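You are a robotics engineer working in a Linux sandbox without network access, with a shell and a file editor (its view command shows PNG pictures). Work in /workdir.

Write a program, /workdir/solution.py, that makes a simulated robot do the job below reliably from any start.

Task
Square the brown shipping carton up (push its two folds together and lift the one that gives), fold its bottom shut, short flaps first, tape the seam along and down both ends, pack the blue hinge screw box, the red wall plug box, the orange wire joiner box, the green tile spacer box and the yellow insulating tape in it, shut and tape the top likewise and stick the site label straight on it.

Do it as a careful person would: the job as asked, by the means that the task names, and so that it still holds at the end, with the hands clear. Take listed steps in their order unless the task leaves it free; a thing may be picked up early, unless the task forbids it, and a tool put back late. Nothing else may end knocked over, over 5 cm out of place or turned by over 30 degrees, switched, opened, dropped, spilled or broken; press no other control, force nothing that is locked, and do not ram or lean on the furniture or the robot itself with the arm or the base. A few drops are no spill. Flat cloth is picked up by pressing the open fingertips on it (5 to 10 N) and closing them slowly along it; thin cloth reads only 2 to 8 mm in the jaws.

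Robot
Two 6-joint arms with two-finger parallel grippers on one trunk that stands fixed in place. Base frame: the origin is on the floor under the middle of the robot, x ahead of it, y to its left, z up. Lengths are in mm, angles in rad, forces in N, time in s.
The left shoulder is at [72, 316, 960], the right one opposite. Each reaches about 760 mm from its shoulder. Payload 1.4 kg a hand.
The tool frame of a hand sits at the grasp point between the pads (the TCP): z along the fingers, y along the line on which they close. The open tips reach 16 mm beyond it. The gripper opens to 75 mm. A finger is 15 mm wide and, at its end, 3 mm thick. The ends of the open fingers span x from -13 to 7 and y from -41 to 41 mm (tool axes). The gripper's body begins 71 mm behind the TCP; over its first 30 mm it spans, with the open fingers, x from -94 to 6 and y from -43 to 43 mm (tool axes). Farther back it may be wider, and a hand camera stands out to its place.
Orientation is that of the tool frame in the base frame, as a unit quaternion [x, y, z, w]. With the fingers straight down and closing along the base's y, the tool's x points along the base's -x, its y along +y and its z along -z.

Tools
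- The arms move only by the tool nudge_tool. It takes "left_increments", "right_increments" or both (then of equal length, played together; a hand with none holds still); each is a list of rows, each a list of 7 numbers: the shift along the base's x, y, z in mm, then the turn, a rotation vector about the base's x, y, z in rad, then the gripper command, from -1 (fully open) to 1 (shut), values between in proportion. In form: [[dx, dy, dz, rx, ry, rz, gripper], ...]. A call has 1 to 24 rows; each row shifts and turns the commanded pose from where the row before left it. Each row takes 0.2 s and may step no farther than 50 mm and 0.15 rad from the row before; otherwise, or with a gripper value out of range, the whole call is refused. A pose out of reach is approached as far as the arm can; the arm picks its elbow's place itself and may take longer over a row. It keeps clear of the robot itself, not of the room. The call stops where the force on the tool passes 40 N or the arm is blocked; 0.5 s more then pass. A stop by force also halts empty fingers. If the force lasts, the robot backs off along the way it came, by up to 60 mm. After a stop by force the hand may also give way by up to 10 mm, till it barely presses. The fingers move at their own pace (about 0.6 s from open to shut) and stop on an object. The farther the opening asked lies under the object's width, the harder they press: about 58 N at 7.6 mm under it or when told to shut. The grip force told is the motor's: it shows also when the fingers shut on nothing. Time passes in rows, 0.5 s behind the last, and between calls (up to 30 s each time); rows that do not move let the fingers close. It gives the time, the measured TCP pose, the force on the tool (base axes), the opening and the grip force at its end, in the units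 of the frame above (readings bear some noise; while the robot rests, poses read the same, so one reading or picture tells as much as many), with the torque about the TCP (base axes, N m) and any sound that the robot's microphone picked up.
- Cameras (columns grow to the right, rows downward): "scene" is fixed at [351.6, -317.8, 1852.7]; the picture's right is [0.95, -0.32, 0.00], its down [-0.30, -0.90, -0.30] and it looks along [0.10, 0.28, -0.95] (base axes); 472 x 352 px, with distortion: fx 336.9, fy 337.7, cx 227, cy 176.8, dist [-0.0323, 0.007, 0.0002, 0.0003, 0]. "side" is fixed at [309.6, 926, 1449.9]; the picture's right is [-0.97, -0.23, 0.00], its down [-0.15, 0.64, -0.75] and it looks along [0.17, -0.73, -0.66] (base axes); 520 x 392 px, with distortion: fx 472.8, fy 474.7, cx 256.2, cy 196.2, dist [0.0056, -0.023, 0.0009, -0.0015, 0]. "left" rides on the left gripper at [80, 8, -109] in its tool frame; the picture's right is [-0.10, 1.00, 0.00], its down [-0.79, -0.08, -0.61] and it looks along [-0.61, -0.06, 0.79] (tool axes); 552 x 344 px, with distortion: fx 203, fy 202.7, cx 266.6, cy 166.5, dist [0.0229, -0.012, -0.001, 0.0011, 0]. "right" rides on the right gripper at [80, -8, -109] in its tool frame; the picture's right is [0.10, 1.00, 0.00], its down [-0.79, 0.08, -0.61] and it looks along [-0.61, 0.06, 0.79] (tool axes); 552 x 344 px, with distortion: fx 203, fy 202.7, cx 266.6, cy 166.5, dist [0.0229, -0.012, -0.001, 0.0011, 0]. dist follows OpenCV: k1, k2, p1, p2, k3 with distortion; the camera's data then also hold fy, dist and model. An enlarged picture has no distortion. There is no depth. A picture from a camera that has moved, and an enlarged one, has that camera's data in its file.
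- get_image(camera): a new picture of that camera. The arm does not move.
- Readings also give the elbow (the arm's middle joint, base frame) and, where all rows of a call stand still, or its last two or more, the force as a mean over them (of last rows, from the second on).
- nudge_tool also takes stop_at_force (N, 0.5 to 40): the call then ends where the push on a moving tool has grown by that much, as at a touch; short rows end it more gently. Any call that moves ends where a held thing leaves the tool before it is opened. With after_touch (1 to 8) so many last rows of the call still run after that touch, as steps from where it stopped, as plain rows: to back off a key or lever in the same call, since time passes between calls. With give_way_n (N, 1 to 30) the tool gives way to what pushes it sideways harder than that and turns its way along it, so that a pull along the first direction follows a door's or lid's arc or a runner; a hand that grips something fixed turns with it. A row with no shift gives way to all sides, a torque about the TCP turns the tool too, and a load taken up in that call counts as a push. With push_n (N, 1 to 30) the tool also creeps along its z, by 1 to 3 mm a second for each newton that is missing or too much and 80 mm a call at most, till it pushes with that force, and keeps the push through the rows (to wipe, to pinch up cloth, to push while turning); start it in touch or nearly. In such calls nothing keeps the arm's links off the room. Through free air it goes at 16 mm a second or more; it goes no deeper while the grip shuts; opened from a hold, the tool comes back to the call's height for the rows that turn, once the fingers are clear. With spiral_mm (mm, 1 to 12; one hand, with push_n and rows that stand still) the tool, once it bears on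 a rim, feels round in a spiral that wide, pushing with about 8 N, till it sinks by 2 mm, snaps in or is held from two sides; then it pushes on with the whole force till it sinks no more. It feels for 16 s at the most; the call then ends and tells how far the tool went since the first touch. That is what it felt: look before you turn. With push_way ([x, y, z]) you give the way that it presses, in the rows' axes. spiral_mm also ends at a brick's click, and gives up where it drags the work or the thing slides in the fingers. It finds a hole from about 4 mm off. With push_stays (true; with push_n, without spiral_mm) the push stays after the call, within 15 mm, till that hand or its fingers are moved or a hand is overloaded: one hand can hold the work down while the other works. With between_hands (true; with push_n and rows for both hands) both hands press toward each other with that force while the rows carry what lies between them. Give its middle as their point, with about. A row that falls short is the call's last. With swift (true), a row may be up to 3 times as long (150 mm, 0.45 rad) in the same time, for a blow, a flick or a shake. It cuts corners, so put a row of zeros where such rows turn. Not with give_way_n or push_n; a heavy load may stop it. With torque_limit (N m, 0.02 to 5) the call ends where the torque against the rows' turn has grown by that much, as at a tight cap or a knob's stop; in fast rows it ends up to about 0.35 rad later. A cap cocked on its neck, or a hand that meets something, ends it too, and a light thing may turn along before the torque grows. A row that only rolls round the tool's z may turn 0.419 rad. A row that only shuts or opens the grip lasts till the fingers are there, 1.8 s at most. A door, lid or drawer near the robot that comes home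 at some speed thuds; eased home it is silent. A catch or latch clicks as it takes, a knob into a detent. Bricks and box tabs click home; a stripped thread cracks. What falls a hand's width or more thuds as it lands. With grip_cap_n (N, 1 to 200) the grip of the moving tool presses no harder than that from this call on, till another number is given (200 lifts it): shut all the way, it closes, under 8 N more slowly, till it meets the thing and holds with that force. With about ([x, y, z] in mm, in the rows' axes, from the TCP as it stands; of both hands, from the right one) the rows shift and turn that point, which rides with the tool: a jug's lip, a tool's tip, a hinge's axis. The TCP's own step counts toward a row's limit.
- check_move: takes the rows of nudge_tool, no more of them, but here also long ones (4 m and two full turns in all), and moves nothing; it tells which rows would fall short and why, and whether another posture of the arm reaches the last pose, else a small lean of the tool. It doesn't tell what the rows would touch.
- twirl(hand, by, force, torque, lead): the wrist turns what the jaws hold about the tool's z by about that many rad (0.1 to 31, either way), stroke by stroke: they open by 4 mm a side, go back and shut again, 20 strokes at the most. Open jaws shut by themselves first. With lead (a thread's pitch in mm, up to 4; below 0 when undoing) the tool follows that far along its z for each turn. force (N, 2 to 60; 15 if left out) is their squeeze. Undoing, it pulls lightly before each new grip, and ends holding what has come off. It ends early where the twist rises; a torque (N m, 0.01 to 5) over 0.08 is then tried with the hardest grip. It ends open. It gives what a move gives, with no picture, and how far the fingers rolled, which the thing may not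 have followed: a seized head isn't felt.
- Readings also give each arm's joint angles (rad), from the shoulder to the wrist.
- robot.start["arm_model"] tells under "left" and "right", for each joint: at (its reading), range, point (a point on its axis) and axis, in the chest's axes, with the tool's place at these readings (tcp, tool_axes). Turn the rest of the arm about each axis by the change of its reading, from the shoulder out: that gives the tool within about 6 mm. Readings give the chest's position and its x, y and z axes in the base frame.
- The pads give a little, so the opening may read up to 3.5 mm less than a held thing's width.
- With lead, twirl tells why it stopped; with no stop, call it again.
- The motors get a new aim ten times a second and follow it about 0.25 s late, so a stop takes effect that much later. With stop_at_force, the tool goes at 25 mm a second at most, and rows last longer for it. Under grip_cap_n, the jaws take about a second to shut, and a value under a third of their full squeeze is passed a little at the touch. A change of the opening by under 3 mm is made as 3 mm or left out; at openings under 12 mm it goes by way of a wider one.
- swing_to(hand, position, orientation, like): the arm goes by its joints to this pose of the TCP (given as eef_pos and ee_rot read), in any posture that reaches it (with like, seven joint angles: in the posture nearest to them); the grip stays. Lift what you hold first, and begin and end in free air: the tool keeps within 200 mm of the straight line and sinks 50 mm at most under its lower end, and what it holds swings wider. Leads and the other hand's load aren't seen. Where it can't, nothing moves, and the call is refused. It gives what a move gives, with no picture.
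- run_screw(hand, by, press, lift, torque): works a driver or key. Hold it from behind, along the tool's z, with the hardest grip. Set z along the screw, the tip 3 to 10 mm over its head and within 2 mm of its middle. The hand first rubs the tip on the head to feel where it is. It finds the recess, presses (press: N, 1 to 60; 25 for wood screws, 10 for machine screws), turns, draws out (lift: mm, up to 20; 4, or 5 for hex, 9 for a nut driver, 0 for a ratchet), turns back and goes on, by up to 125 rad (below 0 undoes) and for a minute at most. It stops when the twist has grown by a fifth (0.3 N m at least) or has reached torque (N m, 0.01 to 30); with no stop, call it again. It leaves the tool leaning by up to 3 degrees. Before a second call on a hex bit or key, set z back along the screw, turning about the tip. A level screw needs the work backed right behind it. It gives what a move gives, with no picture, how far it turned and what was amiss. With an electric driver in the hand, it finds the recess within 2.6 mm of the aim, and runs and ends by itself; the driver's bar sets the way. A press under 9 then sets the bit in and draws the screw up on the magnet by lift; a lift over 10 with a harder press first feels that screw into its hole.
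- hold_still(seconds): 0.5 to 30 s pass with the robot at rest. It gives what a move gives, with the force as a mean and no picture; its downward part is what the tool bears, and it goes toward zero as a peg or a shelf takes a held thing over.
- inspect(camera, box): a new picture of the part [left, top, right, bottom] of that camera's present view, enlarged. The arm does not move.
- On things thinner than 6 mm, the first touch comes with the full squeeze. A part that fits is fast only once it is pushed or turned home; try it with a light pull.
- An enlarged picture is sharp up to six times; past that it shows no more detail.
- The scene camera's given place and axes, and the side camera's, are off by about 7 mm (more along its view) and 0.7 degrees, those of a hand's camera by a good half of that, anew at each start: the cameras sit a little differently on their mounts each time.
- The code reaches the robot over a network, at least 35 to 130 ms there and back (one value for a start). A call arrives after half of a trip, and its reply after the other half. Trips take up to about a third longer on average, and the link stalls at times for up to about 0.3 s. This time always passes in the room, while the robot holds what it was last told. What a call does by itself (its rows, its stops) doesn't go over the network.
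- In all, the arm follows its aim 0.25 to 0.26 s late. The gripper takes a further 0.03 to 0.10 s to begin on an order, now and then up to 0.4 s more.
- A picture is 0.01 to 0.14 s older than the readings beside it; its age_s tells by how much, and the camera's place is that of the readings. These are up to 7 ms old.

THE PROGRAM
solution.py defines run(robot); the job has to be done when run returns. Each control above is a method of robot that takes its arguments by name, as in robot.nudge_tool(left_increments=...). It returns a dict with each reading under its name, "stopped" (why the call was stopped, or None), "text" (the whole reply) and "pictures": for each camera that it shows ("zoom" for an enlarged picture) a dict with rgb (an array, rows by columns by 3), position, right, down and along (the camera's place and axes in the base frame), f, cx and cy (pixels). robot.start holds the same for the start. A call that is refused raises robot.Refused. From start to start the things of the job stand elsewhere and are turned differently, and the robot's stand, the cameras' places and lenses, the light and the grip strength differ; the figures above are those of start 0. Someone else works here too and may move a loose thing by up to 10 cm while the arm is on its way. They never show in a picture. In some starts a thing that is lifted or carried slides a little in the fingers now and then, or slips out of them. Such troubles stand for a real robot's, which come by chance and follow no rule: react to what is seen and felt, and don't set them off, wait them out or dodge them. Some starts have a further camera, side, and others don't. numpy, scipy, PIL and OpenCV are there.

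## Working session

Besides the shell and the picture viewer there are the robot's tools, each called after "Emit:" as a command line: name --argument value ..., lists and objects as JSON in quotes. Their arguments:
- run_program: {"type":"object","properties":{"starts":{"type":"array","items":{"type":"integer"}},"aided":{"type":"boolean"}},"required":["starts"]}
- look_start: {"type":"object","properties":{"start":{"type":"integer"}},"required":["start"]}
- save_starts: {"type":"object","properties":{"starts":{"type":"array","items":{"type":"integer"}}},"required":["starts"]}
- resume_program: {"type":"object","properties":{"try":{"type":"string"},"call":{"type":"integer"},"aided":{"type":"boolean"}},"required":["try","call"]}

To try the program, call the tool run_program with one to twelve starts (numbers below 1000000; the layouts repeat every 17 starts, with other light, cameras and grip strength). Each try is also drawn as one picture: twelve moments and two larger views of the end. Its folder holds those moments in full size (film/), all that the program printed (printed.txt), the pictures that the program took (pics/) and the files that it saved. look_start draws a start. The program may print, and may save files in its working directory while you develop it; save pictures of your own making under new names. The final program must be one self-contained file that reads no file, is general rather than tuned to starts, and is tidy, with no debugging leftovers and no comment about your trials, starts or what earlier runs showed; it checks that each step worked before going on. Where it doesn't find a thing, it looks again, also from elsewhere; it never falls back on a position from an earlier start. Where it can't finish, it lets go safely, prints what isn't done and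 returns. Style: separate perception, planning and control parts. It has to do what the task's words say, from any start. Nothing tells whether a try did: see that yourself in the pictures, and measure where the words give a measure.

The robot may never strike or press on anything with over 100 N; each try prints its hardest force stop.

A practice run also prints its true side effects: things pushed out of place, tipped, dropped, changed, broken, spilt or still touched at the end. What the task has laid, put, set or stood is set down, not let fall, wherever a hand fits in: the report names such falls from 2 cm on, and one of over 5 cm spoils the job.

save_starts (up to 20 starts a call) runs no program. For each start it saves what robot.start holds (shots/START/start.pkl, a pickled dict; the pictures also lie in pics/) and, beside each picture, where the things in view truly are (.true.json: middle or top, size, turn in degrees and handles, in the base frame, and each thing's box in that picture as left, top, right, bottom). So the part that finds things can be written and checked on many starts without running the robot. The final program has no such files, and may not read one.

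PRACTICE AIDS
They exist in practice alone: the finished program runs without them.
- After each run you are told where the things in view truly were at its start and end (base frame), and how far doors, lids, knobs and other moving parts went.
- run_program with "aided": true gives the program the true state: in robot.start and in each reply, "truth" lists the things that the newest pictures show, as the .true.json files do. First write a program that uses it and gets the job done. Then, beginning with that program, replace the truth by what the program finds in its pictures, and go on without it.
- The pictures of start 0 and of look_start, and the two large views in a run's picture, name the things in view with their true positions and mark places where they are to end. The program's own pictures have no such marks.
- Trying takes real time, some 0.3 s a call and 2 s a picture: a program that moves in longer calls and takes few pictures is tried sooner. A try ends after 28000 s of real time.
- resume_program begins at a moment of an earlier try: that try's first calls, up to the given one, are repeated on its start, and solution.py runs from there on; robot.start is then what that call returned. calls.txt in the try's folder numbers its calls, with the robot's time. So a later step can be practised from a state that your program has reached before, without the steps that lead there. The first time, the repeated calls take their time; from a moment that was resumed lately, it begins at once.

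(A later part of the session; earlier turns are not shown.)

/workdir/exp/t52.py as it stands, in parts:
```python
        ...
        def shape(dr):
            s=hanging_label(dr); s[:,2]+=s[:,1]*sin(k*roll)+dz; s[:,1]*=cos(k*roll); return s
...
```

```bash
cd /workdir; sed -n 1,293p src/p_steps.py
```

```text
# ======================================================================================
# CONTROL: finding the things
# ======================================================================================
UNKNOWN_ROOM = [Box(Pose((500, 0, 780)), (700, 1400, 90)), Box(Pose((810, 0, 900)), (400, 1400, 400))]


def find_flat_carton(views):
    carton, score = fit_carton(views, guess_flat_carton(Chart(views, (170, -450), (750, 400), TABLE_Z + 13)), spread=10)
    require(score > 0.6, 'the flat carton is not to be found')
    return carton


def look_round(w):
    """Surveys the table from above, then from both hands, and calibrates the arms and cameras on what they share."""
    arms, eyes, room = w.arms, w.eyes, w.room
    arms.grip(dict.fromkeys(HANDS, 75))
    for hand in HANDS:
        w.travel(hand, PARKED, UNKNOWN_ROOM)
    survey = eyes.survey()
    marks, pictures, mounts, shots = Marks(survey, find_flat_carton(survey)), {}, {}, {}
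    for hand in HANDS:
        pictures[hand] = []
        for q in CALIBRATION_JOINTS:
            w.travel(hand, vec(*q), UNKNOWN_ROOM)
            pictures[hand].append((eyes.picture(hand), arms.joints(hand)))
        w.travel(hand, PARKED, UNKNOWN_ROOM)
        mounts[hand] = find_mount(hand, [view for view, _ in pictures[hand]])
        shots[hand] = [shot for shot in itertools.starmap(marks.shot, pictures[hand]) if shot]
        require(shots[hand], 'the %s hand camera shows nothing to calibrate on' % hand)
    eyes.scene, arms.model, _ = calibrate(eyes.scene, mounts, shots)
    survey = [view.seen_from(eyes.scene) for view in survey]
    known = {hand: [survey] + [[view.seen_from(arms.model[hand].tool(q) * arms.model[hand].mount)] for view, q in pictures[hand]]
             for hand in HANDS}
    room.carton, w.carton_seen_at = find_flat_carton(survey), arms.moves
    room.board = find_board(Chart(survey, (400, -600), (1100, 500), TABLE_Z, step=2.5)).pose
    room.gun = w.search('right', find_gun, TABLE_Z, *known['right'])
    room.feeder = w.search('right', find_label, LABEL_Z, *known['right'])
    for goods in GOODS:
        pose = w.search('left', functools.partial(find_goods, goods=goods), TABLE_Z, *known['left'])
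        room.goods.update({goods: pose} if pose else {})


def things_found(w):
    return w.room.carton and w.room.gun and w.room.feeder


# ======================================================================================
# CONTROL: squaring the carton up and turning it
# ======================================================================================
def slide_flat_carton(w):
    arms, carton = w.arms, w.carton()
    target = flat_site(w.room, w.arms.model)
    arms.grip(dict.fromkeys(HANDS, 0))
    for hand in HANDS:
        w.travel(hand, on_flat_carton(carton, hand, 25))
    w.expect(target)
    arms.move({hand: on_flat_carton(carton, hand, 0, -7 * Z).touch_first() for hand in HANDS}, step=10)
    drag = {hand: target.ground.R.T @ unit(on_flat_carton(target, hand, 0).p - on_flat_carton(carton, hand, 0).p) for hand in HANDS}
    arms.move({hand: on_flat_carton(target, hand, 0, 3.5 * drag[hand] - 7 * Z) for hand in HANDS}, step=10)
    arms.move({hand: [on_flat_carton(target, hand, 0, -3 * Z), on_flat_carton(target, hand, 30)] for hand in HANDS}, step=12)
    w.suppose(target)


def flat_carton_placed(w):
    return w.carton().shear != FLAT or flat_site(w.room, w.arms.model) == w.room.carton


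SLIDING = Step('sliding the flat carton within reach', slide_flat_carton, flat_carton_placed)


def pin_lower_layer(w, carton, press):
    """Slips the left fingertips in between the two layers of flaps and presses the lower one on the table."""
    arms, ground = w.arms, carton.ground.inv()
    for rise in (5.0, 6.5, 3.8, 8.0):
        arms.go('left', [wedge(carton, -148, 12), wedge(carton, -148, 0, -2.5 * Z)], step=5)
        table = (ground * arms.tip('left'))[2]
        entry = wedge(carton, -148, table + rise)
        arms.go('left', entry)
        arms.settle('left', entry, 0.7)
        arms.shift('left', 26 * carton.ground.R[:, 0], step=4)
        x = (ground * arms.tip('left'))[0]
        arms.go('left', wedge(carton, x, table + CARD, vec(1, 0, -press)), step=5)
        x, _, z = ground * arms.tip('left')
        if x > -131 and 0 < z - table < 7:
            return
        arms.go('left', [wedge(carton, x, z + 1), wedge(carton, -150, z + 1)], step=10)
    raise Trouble('the fingertips do not get in between the layers of the flat carton')


def square_up(w):
    """Holds the lower layer, pushes the right fold toward the left one and lifts it, well past square, so that it stays."""
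    arms, press = w.arms, min(10 + w.attempt, 14)
    if w.attempt > 1:
        w.try_out(SLIDING)
    carton = w.carton()
    start = carton.shear - FLAT
    arms.grip(dict.fromkeys(HANDS, 0))
    w.expect(*(carton.but(shear=shear) for shear in (0, -25, -50)))
    if start < 10:
        w.travel('right', at_right_fold(carton, -220, 35))
        w.travel('left', wedge(carton, -150, 25))
        arms.go('right', at_right_fold(carton, -220, 13, -6 * Z), step=6)
        pin_lower_layer(w, carton, press)
        arms.go('right', [at_right_fold(carton, y, z) for y, z in ((-220, 40), (-301, 40), (-301, 10))])
        arms.go('right', [at_right_fold(carton, -300, 0, -Z), at_right_fold(carton, -290, 1, 3 * Y)], step=5)
    else:
        w.travel('left', wedge(carton, -118, 22))
        arms.go('left', wedge(carton, -118, CARD, vec(1, 0, -8)), step=6)
        w.travel('right', raising_wall(carton, start).moved(-25 * Y))
    angles = [angle for angle in (8, 15, 25, 40, 55, 70, 90, 105, 120, 130, 140) if angle > start]
    arms.go('right', [raising_wall(carton, angle, vec(0, 2, 1) if angle < 100 else Y) for angle in angles], step=12)
    arms.wait(4)
    arms.go('right', [raising_wall(carton, angle) for angle in (125, 110, 90, 75)], step=15)
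    arms.move({'right': raising_wall(carton, 75).moved(vec(0, -40, 30)), 'left': [wedge(carton, -122, 14), wedge(carton, -150, 45)]})
    w.suppose(carton.but(shear=0))


def squared(w):
    return not w.carton().lying or abs(w.carton().shear) < 15


def stand_up(w):
    """Lifts the lying carton by its topmost flap, so that it comes to stand with its open end up."""
    arms, carton = w.arms, w.carton()
    K, standing = carton.pose, carton.but(x=SITE[0], y=SITE[1], yaw=0, lying=False)
    arms.grip({'left': 44})
    w.travel('left', before_top_flap(K))
    w.expect(standing)
    arms.go('left', astride_top_flap(K), step=15)
    arms.grip({'left': 18}, cap=25)
    arms.opening['left'] = 0
    arms.go('left', [on_top_flap(K, 25)] * 4, step=5)
    require(1 < arms.width('left') < 12, 'the topmost flap is not between the fingers')
    arms.go('left', tipping_up(carton), step=14, turn=4.5)
    w.suppose(standing)
    arms.grip({'left': 30})
    arms.go('left', arms.goal['left'].backed(60).turned(rot(Y, -8), arms.goal['left'].p))


def standing(w):
    return not w.carton().lying


def carry_by_short_flaps(w, carton, target):
    arms, away = w.arms, vec(-15, 0, 48)
    arms.grip(dict.fromkeys(HANDS, 40))
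    for hand in HANDS:
        w.travel(hand, on_standing_flap(carton, hand).moved(away))
    arms.move({hand: on_standing_flap(carton, hand) for hand in HANDS}, step=15)
    arms.grip(dict.fromkeys(HANDS, 0), cap=25, rows=4)
    require(min(map(arms.width, HANDS)) > 0.8, 'a short flap is not between the fingers')
    arms.move({hand: [on_standing_flap(at, hand).moved(up * Z) for at, up in ((carton, 8), (target, 8), (target, 0))] for hand in HANDS},
              step=8, turn=3.5)
    arms.grip(dict.fromkeys(HANDS, 30))
    arms.move({hand: on_standing_flap(target, hand).moved(away) for hand in HANDS})


def take_by_end_walls(w, K, x, z, press, turned=False):
    w.arms.grip(dict.fromkeys(HANDS, 0))
    slant = {hand: end_wall_slant(w.space(hand), K, x, z) if turned else {} for hand in HANDS}
    for hand in HANDS:
        w.travel(hand, on_end_wall(K, hand, x, z, 30, **slant[hand]))
    w.arms.move({hand: [on_end_wall(K, hand, x, z, *touching, **slant[hand]) for touching in ((3, 0), (0, press))] for hand in HANDS}, step=11)


def pliable(carton):
    """Whether the carton is an open tube, which can still be set square."""
    return carton.lower == UP and max(carton.upper) < 15


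def put_on_site(w, site=SITE):
    """Moves the standing carton to where both hands reach all of it, and sets it square."""
    carton = w.carton()
    target = carton.but(x=site[0], y=site[1], yaw=0, shear=0 if pliable(carton) else carton.shear)
    w.expect(target)
    if pliable(carton):
        carry_by_short_flaps(w, carton, target)
    else:
        K, z = target.pose, 38 if carton.lower == FOLDED else 15
        take_by_end_walls(w, carton.pose, 0, z, 6, turned=True)
        w.arms.move({hand: [on_end_wall(K, hand, 0, z, press=6), on_end_wall(K, hand, 0, z, gap=30)] for hand in HANDS},
                    step=8, turn=4)
    w.suppose(target)


def on_site(w):
    carton = w.carton()
    far, askew = (15, 4) if max(carton.upper) < 15 else (25, 6)
    return norm(SITE - carton[:2]) < far and abs(carton.yaw) < askew and (abs(carton.shear) < 3 or not pliable(carton))


PLACING = Step('setting the carton in place', put_on_site, on_site)


def swing_over(w):
    """Lifts the carton by two points near one side, so that it swings over, and lays it down with its open end near."""
    carton = w.carton()
    K, x, z = carton.pose, -58, -11
    lying = Carton(min(485, w.room.board.p[0] - 120) if w.room.board else 485, SITE[1], 0, True, -carton.shear, UP, FOLDED)
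    take_by_end_walls(w, K, x, z, 5)
    w.expect(lying)
    start, end = K * vec(x, 0, z), vec(lying.x + z, lying.y, TABLE_Z + FLANK - x)
    top = TABLE_Z + math.hypot(FLANK - x, carton.depth + z) + 12
    way = (((start[0] + 10, start[1], (start[2] + top) / 2, carton.yaw), 0.6), ((start[0] + 40, start[1], top, carton.yaw), 0.6),
           ((end[0] - 25, end[1], top, 0), 0.6), ((*end, 0), -0.5))
    for place, lift in way:
        w.arms.move({hand: on_end_wall(level_pose(*place), hand, 0, 0, press=5, lift=lift) for hand in HANDS}, step=10)
    w.arms.move({hand: on_end_wall(level_pose(*end, 0), hand, 0, 0, gap=35) for hand in HANDS}, step=12)
    w.suppose(lying)


def swung_over(w):
    return w.carton().lower == FOLDED


# ======================================================================================
# CONTROL: folding the flaps
# ======================================================================================
SHORT_FLAP_REST, LONG_FLAP_REST = 58, 52  # where the flaps spring back to


def fold_short_flap(w, hand):
    """Folds a short flap past level, so that it springs back only part of the way."""
    arms, carton, other = w.arms, w.carton(), OTHER[hand]
    K, flap = carton.pose, END_FLAP[hand]
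    start = max(0, carton.upper[flap])
    arms.grip(dict.fromkeys(HANDS, 0))
    w.travel(hand, on_short_flap(K, hand, start, 25))
    w.travel(other, stopping(K, other, 25))
    w.expect(carton.with_flaps({flap: SHORT_FLAP_REST}), carton.with_flaps({flap: 30}))
    way = [folding_short_flap(K, hand, angle) for angle in (start, 6, 13, 25, 35, 45, 58, 70, 85, 100, 112) if angle >= start]
    arms.move({h: [poses[h] for poses in way] for h in HANDS}, step=10)
    arms.move({hand: [on_short_flap(K, hand, angle, gap) for angle, gap in ((100, 8), (85, 8), (70, 10), (55, 25))],
               other: stopping(K, other, 25)}, step=20)
    w.suppose(w.guesses[0])


def short_flap_folded(w, hand):
    return w.carton().upper[END_FLAP[hand]] > 48


def fold_long_flaps(w):
    """The right hand keeps the short flaps down while the left one folds the far flap on to them; then the near flap."""
    arms, carton = w.arms, w.carton()
    K, shut = carton.pose, carton.but(upper=(LONG_FLAP_REST, LONG_FLAP_REST, 84, 84))
    start = max(0, carton.upper[FAR])
    if start < 40:
        arms.grip({'left': 34, 'right': 0})
        w.travel('right', bridging(K, 55))
        w.travel('left', on_far_flap_end(K, start).moved(50 * K.R[:, 1]))
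        w.expect(shut, shut.with_flaps({NEAR: 0}), shut.with_flaps({NEAR: 0, FAR: 25}))
        arms.move({'right': bridging(K, 2, 6), 'left': on_far_flap_end(K, start)}, step=14)
        arms.grip({'left': 0}, cap=25, rows=5)
        require(arms.width('left') > 0.8, 'the far flap is not between the fingers')
        arms.go('left', [on_far_flap_end(K, angle, True) for angle in (3, 10, 18, 26, 34, 38) if angle > start], step=12, turn=4.5)
        arms.go('right', [bridging(K, 50).moved(-10 * Y), bridging(K, 60).moved(-110 * Y)])
        arms.go('left', [on_far_flap_end(K, angle, True) for angle in (48, 58, 66)], step=12, turn=4.5)
        w.suppose(shut.with_flaps({NEAR: carton.upper[NEAR], FAR: 66}))
        w.travel('right', on_far_flap(K, 66, 25))
        arms.go('right', on_far_flap(K, 66, press=6), step=8)
        arms.opening['left'] = 16
        arms.go('left', [on_far_flap_end(K, 66)] * 3, loose=True)
        arms.go('left', on_far_flap_end(K, 66).backed(65), step=15, loose=True)
    else:
        arms.grip({'right': 0})
        w.travel('right', on_far_flap(K, start, 25))
        w.expect(shut)
        arms.go('right', on_far_flap(K, start, press=3), step=8)
    arms.go('right', [on_far_flap(K, 78, press=6), on_far_flap(K, 90, press=14)], step=10)
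    w.suppose(shut.with_flaps({NEAR: carton.upper[NEAR], FAR: 90}))
    start = max(0, carton.upper[NEAR])
    arms.grip({'left': 0})
    w.travel('left', on_near_flap(K, start, 22))
    arms.go('left', on_near_flap(K, start), step=8)
    way = [folding_near_flap(K, angle) for angle in np.linspace(start, 90, 13)[1:]]
    arms.move({hand: [poses[hand] for poses in way] for hand in HANDS}, step=15)
    arms.move({'left': [on_near_flap(K, 90), on_near_flap(K, 70, 8), on_near_flap(K, 50, 25)],
               'right': [on_far_flap(K, 90), on_far_flap(K, 70, 8), on_far_flap(K, 50, 25)]}, step=15)
    w.suppose(shut)


def long_flaps_folded(w):
    return min(w.carton().upper[:2]) > 40


# ======================================================================================
# CONTROL: taping
# ======================================================================================
HOISTING_SQUEEZE, LOWERING_SQUEEZE = 9, 12  # light enough for the handle to pivot between the fingers
```

```bash
cd /workdir; cat src/n_work.py src/q_run.py src/m_arms.py
```

```text
# ======================================================================================
# CONTROL: what all steps share
# ======================================================================================
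Step = collections.namedtuple('Step', 'name act done tries', defaults=[4])
# Each hand's side of the table, and the places on it that the hand looks at when it seeks a thing.
AREA = {'left': ((150, -120), (850, 680)), 'right': ((150, -750), (850, -150))}
GUN_AREA = ((150, -750), (850, 400))  # a gun that slips from the fingers may fall on either side of the carton
LOOKOUTS = {'left': ((330, 300), (420, 420), (440, 200), (600, 420), (600, 220)), 'right': ((350, -470), (500, -470), (450, -280), (630, -400))}


class Work:
    """The robot at its table: its arms, its eyes, and what it knows of the things."""

    def __init__(self, robot):
        self.arms, self.room = Arms(robot), Room()
        self.eyes = Eyes(robot, self.arms)
        self.guesses, self.carton_seen_at = [], None
        self.gun_home, self.untaped, self.passes = None, (), collections.Counter()
        self.failed_picks, self.failed_holds, self.attempt = [], [], 0
        self.label_hold = None  # the azimuth and the pitch of the hand, while it has the label

    def space(self, hand, boxes=None):
        boxes = self.room.boxes() if boxes is None else boxes
        return Space(self.arms.model[hand], self.arms.outline(hand), boxes, self.arms.balls(OTHER[hand]))

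    def travel(self, hand, goal, boxes=None):
        """Takes a hand to a pose, or its arm to joint angles, round all that is in the way."""
        start, end = self.arms.joints(hand), self.arms.model[hand].joints(goal) if isinstance(goal, Pose) else goal
        require(joint_margin(end) > -0.05, 'the %s hand does not reach there' % hand)
        if np.abs(end - start).max() > 0.03 or isinstance(goal, Pose):
            self.arms.go(hand, self.space(hand, boxes).poses(start, end), step=48, turn=8.4)

    def face(self, hand, points, normal=Z):
        """Takes a hand to where its camera sees points on a surface well."""
        self.travel(hand, self.space(hand).viewpoint(self.eyes.lenses[hand], points + 3 * normal, normal, self.arms.moves))

    def look(self, hand, points, normal=Z, enlarged=True):
        self.face(hand, points, normal)
        return self.eyes.picture(hand, np.vstack([points + 15, points - 15]) if enlarged else None)

    def see(self, hand, points, normal=Z):
        """An enlarged picture of points on a face: by the scene camera if it has them in plain sight, else by the hand."""
        eye = self.eyes.scene.p
        if unit(eye - points[0]) @ normal > 0.6 and in_sight(eye, points + 3 * normal, self.room.boxes(), self.eyes.hidden()).all():
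            return self.eyes.picture('scene', np.vstack([points + 15, points - 15]))
        return self.look(hand, points, normal)

    def sweep(self, hand, *known):
        """Pictures of a hand's side of the table: those known or the scene camera's, then the hand's from one place after another."""
        if not known:
            self.stand_back(PARKED)
        yield from known or [self.eyes.survey()]
        for x, y in LOOKOUTS[hand]:
            yield [self.look(hand, lattice(160, 160) + (x, y, LABEL_Z), enlarged=False)]

    def search(self, hand, finder, z, *known, area=None):
        """Where a thing is on that hand's side of the table, or None."""
        found = NOT_SEEN
        for views in self.sweep(hand, *known):
            found = best_of([found, finder(Chart(views, *(area or AREA[hand]), z))])
            if found.misfit < WELL_SEEN:
                break
        return found.pose if found.misfit < 2 * WELL_SEEN else None

    def stand_back(self, posture=READY):
        """Takes the hands out of the work, the higher one first; the hand with the tape gun has its own place."""
        for hand in sorted(HANDS, key=lambda hand: -self.arms.read(hand).p[2]):
            self.travel(hand, self.arms.model[hand].joints(GUN_SHOWN) if hand == 'right' and self.arms.load[hand] else posture)

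    def expect(self, *cartons):
        """Notes the states that the carton may be in next; the first is the one aimed at."""
        self.guesses = list(dict.fromkeys((*cartons, self.room.carton)))

    def suppose(self, carton):
        """Plans from now on round the carton in that state."""
        self.room.carton = carton

    def carton(self, stand_back=True):
        """The carton as it is now; looked at anew if the arms have moved since."""
        if self.carton_seen_at != self.arms.moves:
            if stand_back:
                self.stand_back()
            self.room.carton = self.eyes.carton(self.guesses or [self.room.carton])
            self.guesses, self.carton_seen_at = [], self.arms.moves
        return self.room.carton

    def recover(self):
        """Forgets what has slipped from the fingers, lets go of what is not carried, and stands back."""
        arms = self.arms
        arms.wait(1.5)
        arms.load = {hand: load if arms.width(hand) > 10 else None for hand, load in arms.load.items()}
        for hand in HANDS:
            with contextlib.suppress(Trouble):
                if joint_margin(arms.joints(hand)) < 0:
                    arms.unlock(hand)
                else:
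                    arms.go(hand, arms.read(hand), loose=True)
        arms.grip({hand: min(75, arms.width(hand) + 15) for hand in HANDS if not arms.load[hand] and arms.width(hand) > 1})
        for hand in sorted(HANDS, key=lambda hand: -arms.read(hand).p[2]):
            with contextlib.suppress(Trouble):
                if self.space(hand).clearance(arms.joints(hand)) < 12:
                    arms.go(hand, self.space(hand).way_out(arms.read(hand)), step=15, loose=True)
        self.stand_back()

    def carry_out(self, step):
        """Does a step unless it is done, checks it, and tries again where it did not work."""
        complaint = None
        for attempt in range(step.tries + 1):
            try:
                if complaint:
                    self.recover()
                if step.done(self):
                    return
                if attempt < step.tries:
                    complaint, self.attempt = None, attempt
                    step.act(self)
            except GivenUp:
                raise
            except Trouble as trouble:
                complaint = str(trouble)
        raise GivenUp(complaint or '%s did not work' % step.name)

    def try_out(self, step):
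        """For a step that the job can go on without for now."""
        try:
            self.carry_out(step)
        except Trouble:
            self.recover()


# ======================================================================================
# CONTROL: the job
# ======================================================================================
def for_one(name, act, done, which, tries=4):
    return Step(name, lambda w: act(w, which), lambda w: done(w, which), tries)


def closing(end):
    """The steps that fold and tape one end of the carton."""
    return [PLACING, for_one("folding the %s's left flap" % end, fold_short_flap, short_flap_folded, 'left'),
            PLACING, for_one("folding the %s's right flap" % end, fold_short_flap, short_flap_folded, 'right'),
            PLACING, Step("folding the %s's long flaps" % end, fold_long_flaps, long_flaps_folded),
            Step('taping the %s' % end, tape_shut, taped, tries=7)]


STEPS = [Step('finding the things', look_round, things_found),
         SLIDING,
         Step('squaring the carton up', square_up, squared, tries=8),
         Step('standing it bottom up', stand_up, standing),
         *closing('bottom'),
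         Step('laying it down', swing_over, swung_over),
         Step('standing it upright', stand_up, standing),
         PLACING,
         *(for_one('packing the ' + goods.name, pack, packed, goods, tries=9) for goods in GOODS),
         *closing('top'),
         Step('sticking the label on', stick_label, labelled),
         TIDYING_GUN]


def let_go(w):
    """Sets down what the hands still hold and takes them out of the work."""
    def set_goods_down():
        if w.arms.load['left']:
            set_down(w, w.arms.load['left'].goods, clearing(w.room, w.arms.load['left'].goods))

    def set_gun_down():
        if w.arms.load['right']:
            put_gun_back(w)

    for act in (w.recover, set_goods_down, set_gun_down, w.stand_back):
        try:
            act()
        except Exception as trouble:
            print('While letting go: %s.' % trouble)


def run(robot):
    w = Work(robot)
    for index, step in enumerate(STEPS):
        try:
            w.carry_out(step)
        except Exception as trouble:
            print('Gave up at %s: %s.' % (step.name, trouble))
            print('Not done: %s.' % '; '.join(dict.fromkeys(step.name for step in STEPS[index:])))
            break
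    let_go(w)


# ======================================================================================
# CONTROL: moving the arms
# ======================================================================================
# What a hand carries: the thing's pose, balls round it and its centre of mass, all in the tool frame, and its weight.
Load = collections.namedtuple('Load', 'pose balls centre weight goods', defaults=[None])
ROWS_PER_CALL = 24


class Arms:
    """Turns paths of true tool poses into calls of nudge_tool, and the robot's readings into true poses."""

    def __init__(self, robot):
        self.robot, self.reply, self.moves = robot, robot.start, 0
        self.model = {hand: Arm(hand) for hand in HANDS}
        self.load = dict.fromkeys(HANDS)
        self.sent = {hand: self.reported(hand) for hand in HANDS}  # the aim that the robot has
        self.goal = {hand: self.read(hand) for hand in HANDS}      # the true pose that this aim is meant to give
        self.opening = {hand: self.width(hand) for hand in HANDS}

    def call(self, control, **arguments):
        try:
            self.reply = getattr(self.robot, control)(**arguments)
        except self.robot.Refused as refusal:
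            raise Trouble('the robot refused a move: %s' % refusal) from refusal

    def reported(self, hand):
        return Pose(self.reply[hand + '_eef_pos'], Rotation.from_quat(self.reply[hand + '_ee_rot']).as_matrix())

    def joints(self, hand):
        return np.delete(np.array(self.reply[hand + '_joint angles'], float), 2)

    def read(self, hand):
        return self.model[hand].tool(self.joints(hand))

    def tip(self, hand):
        return self.read(hand) * TIP

    def width(self, hand):
        return self.reply[hand + '_grip_width']

    def outline(self, hand):
        fingers = hand_balls(round(self.width(hand)))
        return np.vstack([fingers, self.load[hand].balls]) if self.load[hand] else fingers

    def balls(self, hand):
        return self.model[hand].balls(self.joints(hand), self.outline(hand))

    def aim_for(self, hand, pose):
        load = self.load[hand]
        return self.model[hand].command(pose.pushing(load.weight * Z, pose * load.centre) if load else pose)

    def increments(self, aims):
        """The arguments of nudge_tool that lead through one aim per row."""
        def row(hand, a, b):
            grip = max(-1, 1 - 2 * self.opening[hand] / 75)
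            return [round(float(v), 5) for v in (*(b.p - a.p), *log_rot(b.R @ a.R.T), grip)]

        return {hand + '_increments': [row(hand, a, b) for a, b in zip([self.sent[hand]] + path, path)] for hand, path in aims.items()}

    def within_reach(self, aims):
        """The rows up to the first that the robot would not let an arm reach."""
        short = re.findall(r'fall short: row (\d+)', self.robot.check_move(**self.increments(aims))['text'])
        count = min(map(int, short), default=ROWS_PER_CALL + 1) - 1
        return {hand: path[:count] or [self.sent[hand]] for hand, path in aims.items()}, bool(short)

    def play(self, aims, loose=False, **options):
        """Sends one aim per row for each hand. With `loose`, the fingers may lose touch with what is between them."""
        part, cut_short = self.within_reach({hand: path[:ROWS_PER_CALL] for hand, path in aims.items()})
        if cut_short and max(norm(part[hand][-1].p - aims[hand][-1].p) for hand in aims) > 25:
            self.goal.update({hand: self.read(hand) for hand in aims})
            raise Trouble('a move is out of reach')
        self.call('nudge_tool', **self.increments(part), **options)
        self.moves += 1
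        stopped, row = self.reply['stopped'], re.search(r'in row (\d+)', self.reply['text'])
        self.sent.update({hand: self.reported(hand) for hand in HANDS} if stopped else {hand: part[hand][-1] for hand in aims})
        if stopped and loose and row and 'left the tool' in stopped:
            self.play(self.in_rows({hand: path[int(row.group(1)):] or path[-1:] for hand, path in aims.items()}, 30, 7), loose, **options)
        elif stopped:
            self.goal.update({hand: self.read(hand) for hand in aims})
            raise Trouble('the move was stopped: ' + stopped)
        elif not cut_short and max(map(len, aims.values())) > ROWS_PER_CALL:
            self.play({hand: path[ROWS_PER_CALL:] for hand, path in aims.items()}, loose, **options)

    def in_rows(self, aims, step, turn):
        """Straight lines through the aims, cut into rows; the hands reach their aims together."""
        rows, at = {hand: [] for hand in aims}, {hand: self.sent[hand] for hand in aims}
        for leg in range(max(len(path) for path in aims.values())):
            to = {hand: path[min(leg, len(path) - 1)] for hand, path in aims.items()}
            n = max(1, math.ceil(max(max(norm(to[h].p - at[h].p) / step, at[h].angle_to(to[h]) / turn) for h in aims)))
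            for hand in aims:
                rows[hand] += [at[hand].blend(to[hand], (i + 1) / n) for i in range(n)]
            at = to
        return rows

    def move(self, goals, step=30.0, turn=7.0, **options):
        """Takes each hand in `goals` to its pose, or through its list of poses, by `step` mm and `turn` degrees a row."""
        goals = {hand: path if isinstance(path, list) else [path] for hand, path in goals.items()}
        self.goal.update({hand: path[-1] for hand, path in goals.items()})
        aims = {hand: [self.aim_for(hand, pose) for pose in path] for hand, path in goals.items()}
        self.play(self.in_rows(aims, step, turn), **options)

    def go(self, hand, goal, **options):
        self.move({hand: goal}, **options)

    def shift(self, hand, by, **options):
        self.go(hand, self.goal[hand].moved(by), **options)

    def settle(self, hand, pose, within=1.0):
        """Takes up what the joints' friction leaves between the hand and a pose in free air that it has been sent to."""
        for _ in range(3):
            miss = pose.p - self.read(hand).p
            if norm(miss) > within:
                require(norm(self.goal[hand].p + miss - pose.p) < 20, 'something is in the way of the %s hand' % hand)
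                self.shift(hand, miss)

    def go_on(self, hand, path, **options):
        """Goes on through the poses, aiming off by as much as the hand has trailed its goal so far."""
        miss = self.goal[hand].p - self.read(hand).p
        self.go(hand, [pose.moved(np.clip(miss, -7, 7)) for pose in path], **options)

    def unlock(self, hand):
        """Takes a joint off its end, or an elbow out of its stretch, from where the robot might bend it the wrong way."""
        q = within_range(self.joints(hand), 0.15)
        pose = ideal_arm(hand, q)[2]
        self.call('swing_to', hand=hand, position=pose.p.tolist(), orientation=Rotation.from_matrix(pose.R).as_quat().tolist(),
                  like=np.insert(q, 2, 0).tolist())
        self.moves += 1
        self.sent[hand], self.goal[hand] = pose, self.model[hand].tool(q)

    def wait(self, seconds):
        self.call('hold_still', seconds=seconds)

    def grip(self, openings, cap=None, rows=1):
        """Opens or shuts the fingers to these openings in mm; `cap` limits their squeeze from now on."""
        if cap or any(self.opening[hand] != opening for hand, opening in openings.items()):
            self.opening.update(openings)
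            self.play({hand: [self.sent[hand]] * rows for hand in openings}, loose=True, **({'grip_cap_n': cap} if cap else {}))
```

```bash
cd /workdir; ls runs/099_start92 runs/099_start92/film; tail -90 runs/099_start92/calls.txt | tr '\n' ';' | cut -c1-4000; echo; ls runs/099_start92/pics | grep png | tail -30 | tr '\n' ' '; cat sheet.py | head -30
```

```text
runs/099_start92:
calls.txt
film
film.png
pics
printed.txt
solution.py

runs/099_start92/film:
00_0s.png
01_36s.png
02_82s.png
03_124s.png
04_187s.png
05_260s.png
06_365s.png
07_507s.png
08_704s.png
09_825s.png
10_966s.png
11_1087s.png
687 975.7 s check_move;688 979.1 s nudge_tool;689 980.0 s check_move;690 985.4 s nudge_tool;691 985.5 s check_move;692 986.3 s nudge_tool;693 986.4 s inspect;694 987.5 s inspect;695 989.4 s inspect;696 989.7 s check_move;697 990.9 s nudge_tool;698 991.0 s check_move;699 994.9 s nudge_tool;700 995.0 s check_move;701 999.0 s nudge_tool;702 999.1 s check_move;703 1000.9 s nudge_tool;704 1001.1 s check_move;705 1004.1 s nudge_tool;706 1004.2 s check_move;707 1008.5 s nudge_tool;708 1008.6 s check_move;709 1010.7 s nudge_tool;710 1010.8 s check_move;711 1013.3 s nudge_tool;712 1015.4 s hold_still;713 1015.5 s check_move;714 1016.8 s nudge_tool;715 1016.9 s check_move;716 1017.7 s nudge_tool;717 1017.8 s check_move;718 1018.9 s nudge_tool;719 1019.2 s check_move;720 1020.6 s nudge_tool;721 1020.9 s check_move;722 1022.4 s nudge_tool;723 1022.5 s check_move;724 1025.9 s nudge_tool;725 1026.7 s check_move;726 1031.7 s nudge_tool;727 1032.0 s check_move;728 1032.8 s nudge_tool;729 1032.9 s inspect;730 1034.0 s check_move;731 1035.2 s nudge_tool;732 1035.3 s check_move;733 1039.2 s nudge_tool;734 1040.5 s check_move;735 1044.9 s nudge_tool;736 1045.0 s check_move;737 1046.8 s nudge_tool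;738 1046.9 s check_move;739 1050.0 s nudge_tool;740 1050.1 s check_move;741 1052.7 s nudge_tool;742 1052.8 s check_move;743 1054.9 s nudge_tool;744 1055.0 s check_move;745 1057.5 s nudge_tool;746 1059.7 s hold_still;747 1059.8 s check_move;748 1061.1 s nudge_tool;749 1061.2 s check_move;750 1062.0 s nudge_tool;751 1062.1 s check_move;752 1063.1 s nudge_tool;753 1063.4 s check_move;754 1064.8 s nudge_tool;755 1065.2 s check_move;756 1066.6 s nudge_tool;757 1066.8 s check_move;758 1070.2 s nudge_tool;759 1070.9 s check_move;760 1076.3 s nudge_tool;761 1076.4 s check_move;762 1077.4 s nudge_tool;763 1077.5 s check_move;764 1078.3 s nudge_tool;765 1078.4 s inspect;766 1081.5 s hold_still;767 1081.6 s check_move;768 1082.4 s nudge_tool;769 1082.5 s check_move;770 1083.3 s nudge_tool;771 1083.5 s check_move;772 1084.9 s nudge_tool;773 1085.0 s check_move;774 1085.8 s nudge_tool;775 1085.9 s check_move;776 1086.8 s nudge_tool;

466_zoom.png 472_left.png 494_zoom.png 495_zoom.png 500_left.png 522_zoom.png 523_zoom.png 528_left.png 550_zoom.png 551_zoom.png 556_left.png 577_zoom.png 583_left.png 604_zoom.png 605_zoom.png 610_left.png 632_zoom.png 633_zoom.png 651_zoom.png 667_zoom.png 668_zoom.png 669_zoom.png 711_zoom.png 712_zoom.png 713_zoom.png 746_zoom.png 747_zoom.png 748_zoom.png 783_zoom.png 820_zoom.png #!/usr/bin/env python3
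# usage: sheet.py [run|-] [pattern] [cols] [width] -> v/a.png, contact sheet of the snaps of a run
import sys,glob,cv2,numpy as np,os,re
a=sys.argv[1:]+[None]*4
runs=sorted(glob.glob('/workdir/runs/*'),key=lambda s:int(os.path.basename(s).split('_')[0]))
n,_,st=(a[0] or '-').partition('_')
run=runs[-1] if n=='-' else [r for r in runs if int(os.path.basename(r).split('_')[0])==int(n) and (not st or r.split('start')[1]==st)][0]
fs=[f for f in sorted(glob.glob(run+'/s[0-9]*.png')) if re.search(a[1] or '.',os.path.basename(f))]
cols=int(a[2] or 3); W=int(a[3] or 520); H=W*3//4
ims=[]
for f in fs:
    im=cv2.imread(f); k=min(W/im.shape[1],H/im.shape[0]); im=cv2.resize(im,None,fx=k,fy=k,interpolation=cv2.INTER_CUBIC if k>1 else cv2.INTER_AREA)
    g=min(2.0,230/np.percentile(im,99.5)); im=(255*np.clip(im*g/255,0,1)**0.8).astype(np.uint8)
    o=np.zeros((H,W,3),np.uint8); o[:im.shape[0],:im.shape[1]]=im[:H,:W]
    cv2.putText(o,os.path.basename(f)[1:-4],(4,14),0,0.5,(0,255,255),1); ims.append(o)
while len(ims)%cols: ims.append(ims[0]*0)
cv2.imwrite('/workdir/v/a.png',np.vstack([np.hstack(ims[i:i+cols]) for i in range(0,len(ims),cols)]))
print(run,len(fs))
```

```bash
cd /workdir; grep -n "^== \|!!\|GUN\|CARRY\|PUSH\|LABEL\|thud\|stopped\|GAVE\|CHECK" runs/100_start92/log.txt | sed 's/ | S.*//' | cut -c1-150 | tail -60
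```

```text
1:== 0 finding the things (resume at 0, t=0)
23:== 1 sliding the flat carton within reach (resume at 61, t=74)
33:== 1 sliding the flat carton within reach (resume at 77, t=109)
42:== 2 squaring the carton up (resume at 92, t=133)
64:== 3 standing it bottom up (resume at 132, t=191)
77:== 4 setting the carton in place (resume at 155, t=223)
89:== 5 folding the bottom's left flap (resume at 176, t=251)
99:== 7 folding the bottom's right flap (resume at 193, t=279)
108:== 9 folding the bottom's long flaps (resume at 208, t=305)
130:== 10 taping the bottom (resume at 249, t=364)
133:   GUN seen (408 -368 769) -4 r0 true (401 -368 769) yaw -5.0 tilt 0 fresh
187:   GUN seen (405 -375 769) -4 r0 true (398 -376 769) yaw -5.0 tilt 0 fresh
196:== 11 laying it down (resume at 380, t=534)
209:== 12 standing it upright (resume at 403, t=566)
222:== 14 packing the blue hinge screw box (resume at 426, t=597)
236:== 15 packing the red wall plug box (resume at 452, t=635)
250:== 16 packing the orange wire joiner box (resume at 479, t=672)
264:== 17 packing the green tile spacer box (resume at 506, t=709)
279:== 17 packing the green tile spacer box (resume at 539, t=748)
295:== 18 packing the yellow insulating tape (resume at 567, t=788)
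309:== 20 folding the top's left flap (resume at 594, t=825)
319:== 22 folding the top's right flap (resume at 612, t=857)
328:== 24 folding the top's long flaps (resume at 629, t=899)
338:#652 fold_long_flaps:18 R(445 -58 862) e(-25 -13 -9) F(1 1 0) w0.0
339:   !! step failed: the move was stopped: stopped in row 6 (left hand): the held thing left the tool; the commanded pose is now the measured one
349:   !! carton seen wrongly
350:== 24 folding the top's long flaps (resume at 668, t=963)
373:== 25 taping the top (resume at 713, t=1044)
383:   GUN seen (406 -375 769) -3 r0 true (398 -376 769) yaw -5.0 tilt 0 fresh
438:   GUN seen (404 -374 769) -4 r0 true (398 -375 769) yaw -5.0 tilt 0 fresh
447:   LABEL at (-96 -501) yaw -18 False
448:== 26 sticking the label on (resume at 859, t=1233)
459:   LABEL seen off (0 -0 0) 1.7 true (-42 3) yaw 0
477:   LABEL at (-40 0) yaw 0 True
480:   GUN seen (404 -376 769) -4 r0 true (398 -375 769) yaw -5.0 tilt 0 fresh
482:== end (resume at 924)
```

```bash
cd /workdir; sed -n 309,372p runs/100_start92/log.txt | cut -c1-260
```

```text
== 20 folding the top's left flap (resume at 594, t=825)
#598 fold_short_flap:5 L(289 526 1076) e(-1 -2 2) F(-0 -2 -2) w0.0 R(289 -507 1064) e(-2 -0 1) F(-1 -0 1) w0.0
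#600 fold_short_flap:6 L(437 134 920) e(-0 -1 3) F(-1 0 0) w0.0
#602 fold_short_flap:7 R(428 -161 831) e(1 -3 3) F(0 -1 2) w0.0
#604 fold_short_flap:10 L(437 44 821) e(0 -4 0) F(-2 1 4) w0.0 R(425 -136 832) e(-3 -3 4) F(-1 -3 0) w0.0 | S(430 -10) y-2.0 s2 (1 0 111 -1)
#606 fold_short_flap:10 L(431 46 811) e(-5 -2 -10) F(-3 0 2) w0.0 R(425 -136 832) e(-3 -3 4) F(-2 -2 1) w0.0 | S(430 -10) y-2.0 s2 (1 0 119 -1)
#608 fold_short_flap:11 L(435 66 905) e(-2 -3 0) F(-1 -0 1) w0.0 R(424 -158 828) e(-3 1 -0) F(0 0 0) w0.0 | S(430 -10) y-2.0 s2 (1 0 61 -1)
#610 carton:4 L(291 526 1073) e(1 -2 -1) F(1 0 -0) w0.0
#612 carton:4 R(290 -507 1062) e(-1 0 -2) F(-0 -1 -1) w0.0
   SEEN S(427 -10) y-3.3 s4 (5 -3 60 -1)  TRUE S(430 -10) y-2.0 s2 (1 0 61 -1) fits (0.94 0.98 0.89 1.01) 79 1.03
== 22 folding the top's right flap (resume at 612, t=857)
#617 fold_short_flap:6 R(419 -158 920) e(-0 -2 3) F(2 -1 0) w0.0
#619 fold_short_flap:7 L(436 137 831) e(1 -1 3) F(0 1 1) w0.0
#621 fold_short_flap:10 L(433 115 833) e(-0 1 5) F(-3 2 1) w0.0 R(418 -64 826) e(-8 3 6) F(-1 -0 2) w0.0 | S(431 -12) y-2.0 s2 (0 0 61 107)
#623 fold_short_flap:10 L(433 115 833) e(-0 1 5) F(-1 3 -1) w0.0 R(419 -65 821) e(-7 2 -0) F(-0 0 5) w0.0 | S(431 -12) y-2.0 s2 (0 0 61 112)
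#625 fold_short_flap:11 L(432 134 827) e(-3 -4 -1) F(-0 -0 -1) w0.0 R(422 -90 904) e(-2 -1 -0) F(1 1 0) w0.0 | S(431 -12) y-2.0 s2 (0 0 61 59)
#627 carton:4 R(289 -507 1064) e(-2 0 0) F(-2 3 -2) w0.0
#629 carton:4 L(291 523 1073) e(1 -5 -1) F(1 0 -0) w0.0
   SEEN S(434 -12) y-2.2 s3 (1 -0 61 59)  TRUE S(431 -12) y-2.0 s2 (0 0 61 59) fits (0.95 0.96 0.86 1.00) 79 1.09
== 24 folding the top's long flaps (resume at 629, t=899)
#634 fold_long_flaps:6 L(291 525 1075) e(1 -4 1) F(1 0 0) w33.9 R(289 -507 1065) e(-1 -0 1) F(-0 1 0) w0.0
#636 fold_long_flaps:7 R(384 55 908) e(-2 -3 4) F(1 0 1) w0.0
#638 fold_long_flaps:8 L(523 121 904) e(-3 0 3) F(-4 -1 -1) w33.9
#640 fold_long_flaps:10 L(523 69 901) e(-1 -2 0) F(4 -0 0) w33.9 R(384 63 881) e(-2 6 30) F(-1 -3 14) w0.0 | S(430 -15) y-1.0 s2 (0 0 63 74)
#642 fold_long_flaps:11 L(521 69 901) e(-2 -2 1) F(-1 -1 0) w3.1 | S(430 -15) y-1.0 s2 (-3 0 75 84)
#644 fold_long_flaps:13 L(491 71 897) e(2 -1 8) F(8 -1 13) w13.7 | S(422 -13) y3.0 s-1 (-2 17 76 85)
#646 fold_long_flaps:14 R(384 -52 908) e(-2 0 -1) F(-1 0 -0) w0.0 | S(422 -13) y3.0 s-1 (-2 18 77 86)
#648 fold_long_flaps:15 L(483 72 899) e(11 -1 33) F(2 2 15) w32.2 | S(421 -12) y5.0 s-2 (-2 22 79 87)
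#650 fold_long_flaps:17 R(463 -52 898) e(-16 -6 7) F(-5 -3 1) w0.0 | S(428 -15) y8.0 s-2 (-2 28 81 88)
#652 fold_long_flaps:18 R(445 -58 862) e(-25 -13 -9) F(1 1 0) w0.0 | S(444 -15) y12.0 s-2 (-1 63 87 89) stopped in row 6 (left hand): the held thing left the tool; the commanded pose is now the measured one
   !! step failed: the move was stopped: stopped in row 6 (left hand): the held thing left the tool; the commanded pose is now the measured one
#654 wait:1
#656 recover:10 L(470 71 870) e(1 1 1) F(-0 0 -0) w5.0 | S(444 -15) y12.0 s-2 (-1 62 87 89)
#658 recover:10 R(445 -58 862) e(0 0 0) F(-1 0 0) w0.0
#660 recover:11 L(470 71 869) e(-0 0 0) F(0 0 -0) w19.9 | S(444 -15) y12.0 s-2 (-1 57 86 89)
#662 recover:15 R(446 -57 908) e(1 0 -5) F(-1 -0 0) w0.0
#664 recover:15 L(443 104 888) e(6 -0 5) F(2 0 1) w20.2 | S(436 -14) y15.0 s-2 (-1 47 85 89)
#666 recover:16 R(294 -505 1060) e(3 2 -3) F(2 -0 -0) w0.0
#668 recover:16 L(290 528 1069) e(0 -0 -5) F(-1 -2 -1) w19.9
   SEEN S(439 -13) y14.7 s-1 (-1 32 83 88)  TRUE S(436 -14) y15.0 s-2 (-1 47 85 89) fits (0.51 0.71 0.71 0.68) 105 1.12
   !! carton seen wrongly
== 24 folding the top's long flaps (resume at 668, t=963)
#673 fold_long_flaps:6 L(290 528 1069) e(-0 -0 -5) F(0 1 -0) w33.9 R(293 -506 1060) e(2 1 -3) F(0 0 -1) w0.0
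#675 fold_long_flaps:7 R(375 38 903) e(2 -1 -1) F(2 -0 -0) w0.0 | S(436 -14) y15.0 s-2 (-1 33 82 88)
#677 fold_long_flaps:8 L(459 135 889) e(0 2 -3) F(-0 1 0) w33.9
#679 fold_long_flaps:10 L(469 86 888) e(-3 2 -3) F(-2 0 0) w33.9 R(373 35 843) e(0 -4 -7) F(-1 1 5) w0.0 | S(436 -14) y15.0 s-2 (-3 33 92 97)
#681 fold_long_flaps:11 L(471 86 890) e(-0 1 -2) F(-1 -0 0) w3.1
#683 fold_long_flaps:13 L(465 86 883) e(-2 3 -6) F(-2 1 11) w3.1 | S(436 -14) y15.0 s-2 (-3 40 92 97)
#685 fold_long_flaps:14 R(375 -69 905) e(2 2 -3) F(0 -0 -0) w0.0 | S(436 -14) y15.0 s-2 (-1 40 84 89)
#687 fold_long_flaps:15 L(452 82 866) e(1 3 -1) F(-2 3 7) w2.8 | S(436 -14) y15.0 s-2 (-1 67 88 89)
#689 fold_long_flaps:17 R(493 -33 893) e(1 0 1) F(-5 -3 -0) w0.0
#691 fold_long_flaps:18 R(491 -37 868) e(7 -2 -4) F(3 -0 5) w0.0 | S(436 -14) y15.0 s-2 (-1 68 88 89)
#693 fold_long_flaps:20 L(449 80 862) e(-1 2 -5) F(0 -1 -0) w16.0 | S(436 -14) y15.0 s-2 (-1 70 88 89)
#695 fold_long_flaps:21 L(407 130 864) e(-4 1 -14) F(1 1 -1) w16.0
#697 fold_long_flaps:27 R(485 -39 844) e(8 -2 -3) F(2 -0 14) w0.0 | S(436 -14) y15.0 s-2 (-1 90 90 90)
#699 fold_long_flaps:30 L(407 130 866) e(-4 1 -12) F(-0 -1 1) w0.0
#701 fold_long_flaps:31 L(319 -56 979) e(-19 -9 58) F(1 -1 0) w0.0
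#703 fold_long_flaps:31 L(334 -49 921) e(-4 -1 -1) F(-1 2 0) w0.0
#705 fold_long_flaps:32 L(352 -41 917) e(-4 2 -4) F(-2 1 1) w0.0 | S(436 -14) y15.0 s-2 (-0 90 90 90)
#707 fold_long_flaps:34 L(415 3 852) e(-0 -1 -1) F(-0 0 9) w0.0 R(485 -40 843) e(8 -3 -3) F(-1 -1 12) w0.0 | S(436 -14) y15.0 s-2 (90 90 90 90)
#709 fold_long_flaps:35 L(389 -14 906) e(-2 2 -7) F(-0 1 -2) w0.0 R(508 -28 903) e(1 1 1) F(-5 -1 -1) w0.0 | S(436 -14) y15.0 s-2 (48 53 89 89)
#711 carton:4 R(295 -507 1063) e(4 0 -0) F(2 0 -1) w0.0
#713 carton:4 L(290 530 1069) e(-0 1 -5) F(-1 -2 -2) w0.0
   SEEN S(439 -13) y14.9 s-2 (49 53 84 86)  TRUE S(436 -14) y15.0 s-2 (48 53 89 89) fits (1.21 0.90 0.90 0.91) 4 1.21
```

```bash
cd /workdir; sed -n 590,686p runs/099_start92/calls.txt | grep -v check_move | tr '\n' ';'; cat > /tmp/cs.py <<'E'
import sys,cv2,numpy as np
d=sys.argv[1]; fs=sys.argv[3:]; cols=int(sys.argv[2]); W=480;H=360
ims=[]
for f in fs:
    im=cv2.imread(d+'/'+f+'.png'); k=min(W/im.shape[1],H/im.shape[0]); im=cv2.resize(im,None,fx=k,fy=k,interpolation=cv2.INTER_AREA)
    g=min(2.0,230/np.percentile(im,99.5)); im=(255*np.clip(im*g/255,0,1)**0.8).astype(np.uint8)
    o=np.zeros((H,W,3),np.uint8); o[:im.shape[0],:im.shape[1]]=im[:H,:W]; cv2.putText(o,f,(4,14),0,0.5,(0,255,255),1); ims.append(o)
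while len(ims)%cols: ims.append(ims[0]*0)
cv2.imwrite('/workdir/v/a.png',np.vstack([np.hstack(ims[i:i+cols]) for i in range(0,len(ims),cols)]))
E
cp /tmp/cs.py cs.py; rm -f v/a.png; python3 cs.py runs/099_start92/pics 3 632_zoom 651_zoom 667_zoom 711_zoom 746_zoom 783_zoom
```

```text
590 824.9 s nudge_tool;592 830.5 s nudge_tool;594 831.7 s nudge_tool;596 834.6 s nudge_tool;598 838.8 s nudge_tool;600 842.6 s nudge_tool;601 842.7 s inspect;603 848.0 s nudge_tool;605 852.1 s nudge_tool;607 857.6 s nudge_tool;609 858.7 s nudge_tool;611 861.7 s nudge_tool;613 865.9 s nudge_tool;615 869.7 s nudge_tool;616 869.8 s inspect;617 870.9 s inspect;618 871.7 s inspect;620 873.1 s nudge_tool;622 877.5 s nudge_tool;624 882.3 s nudge_tool;626 884.2 s nudge_tool;628 887.6 s nudge_tool;630 891.5 s nudge_tool;632 893.6 s nudge_tool;634 896.1 s nudge_tool;636 899.2 s nudge_tool;638 901.3 s nudge_tool;640 902.9 s nudge_tool;642 904.6 s nudge_tool;644 906.9 s nudge_tool;646 912.7 s nudge_tool;648 917.0 s nudge_tool;650 918.4 s nudge_tool;652 922.9 s nudge_tool;654 925.8 s nudge_tool;656 929.6 s nudge_tool;658 934.3 s nudge_tool;659 934.4 s inspect;660 935.5 s inspect;661 945.4 s inspect;663 946.8 s nudge_tool;665 951.1 s nudge_tool;667 955.2 s nudge_tool;669 957.1 s nudge_tool;671 960.1 s nudge_tool;673 964.2 s nudge_tool;675 966.4 s nudge_tool;677 968.8 s nudge_tool;678 970.9 s hold_still;680 971.8 s nudge_tool;682 972.7 s nudge_tool;684 973.8 s nudge_tool;686 975.5 s nudge_tool;
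```

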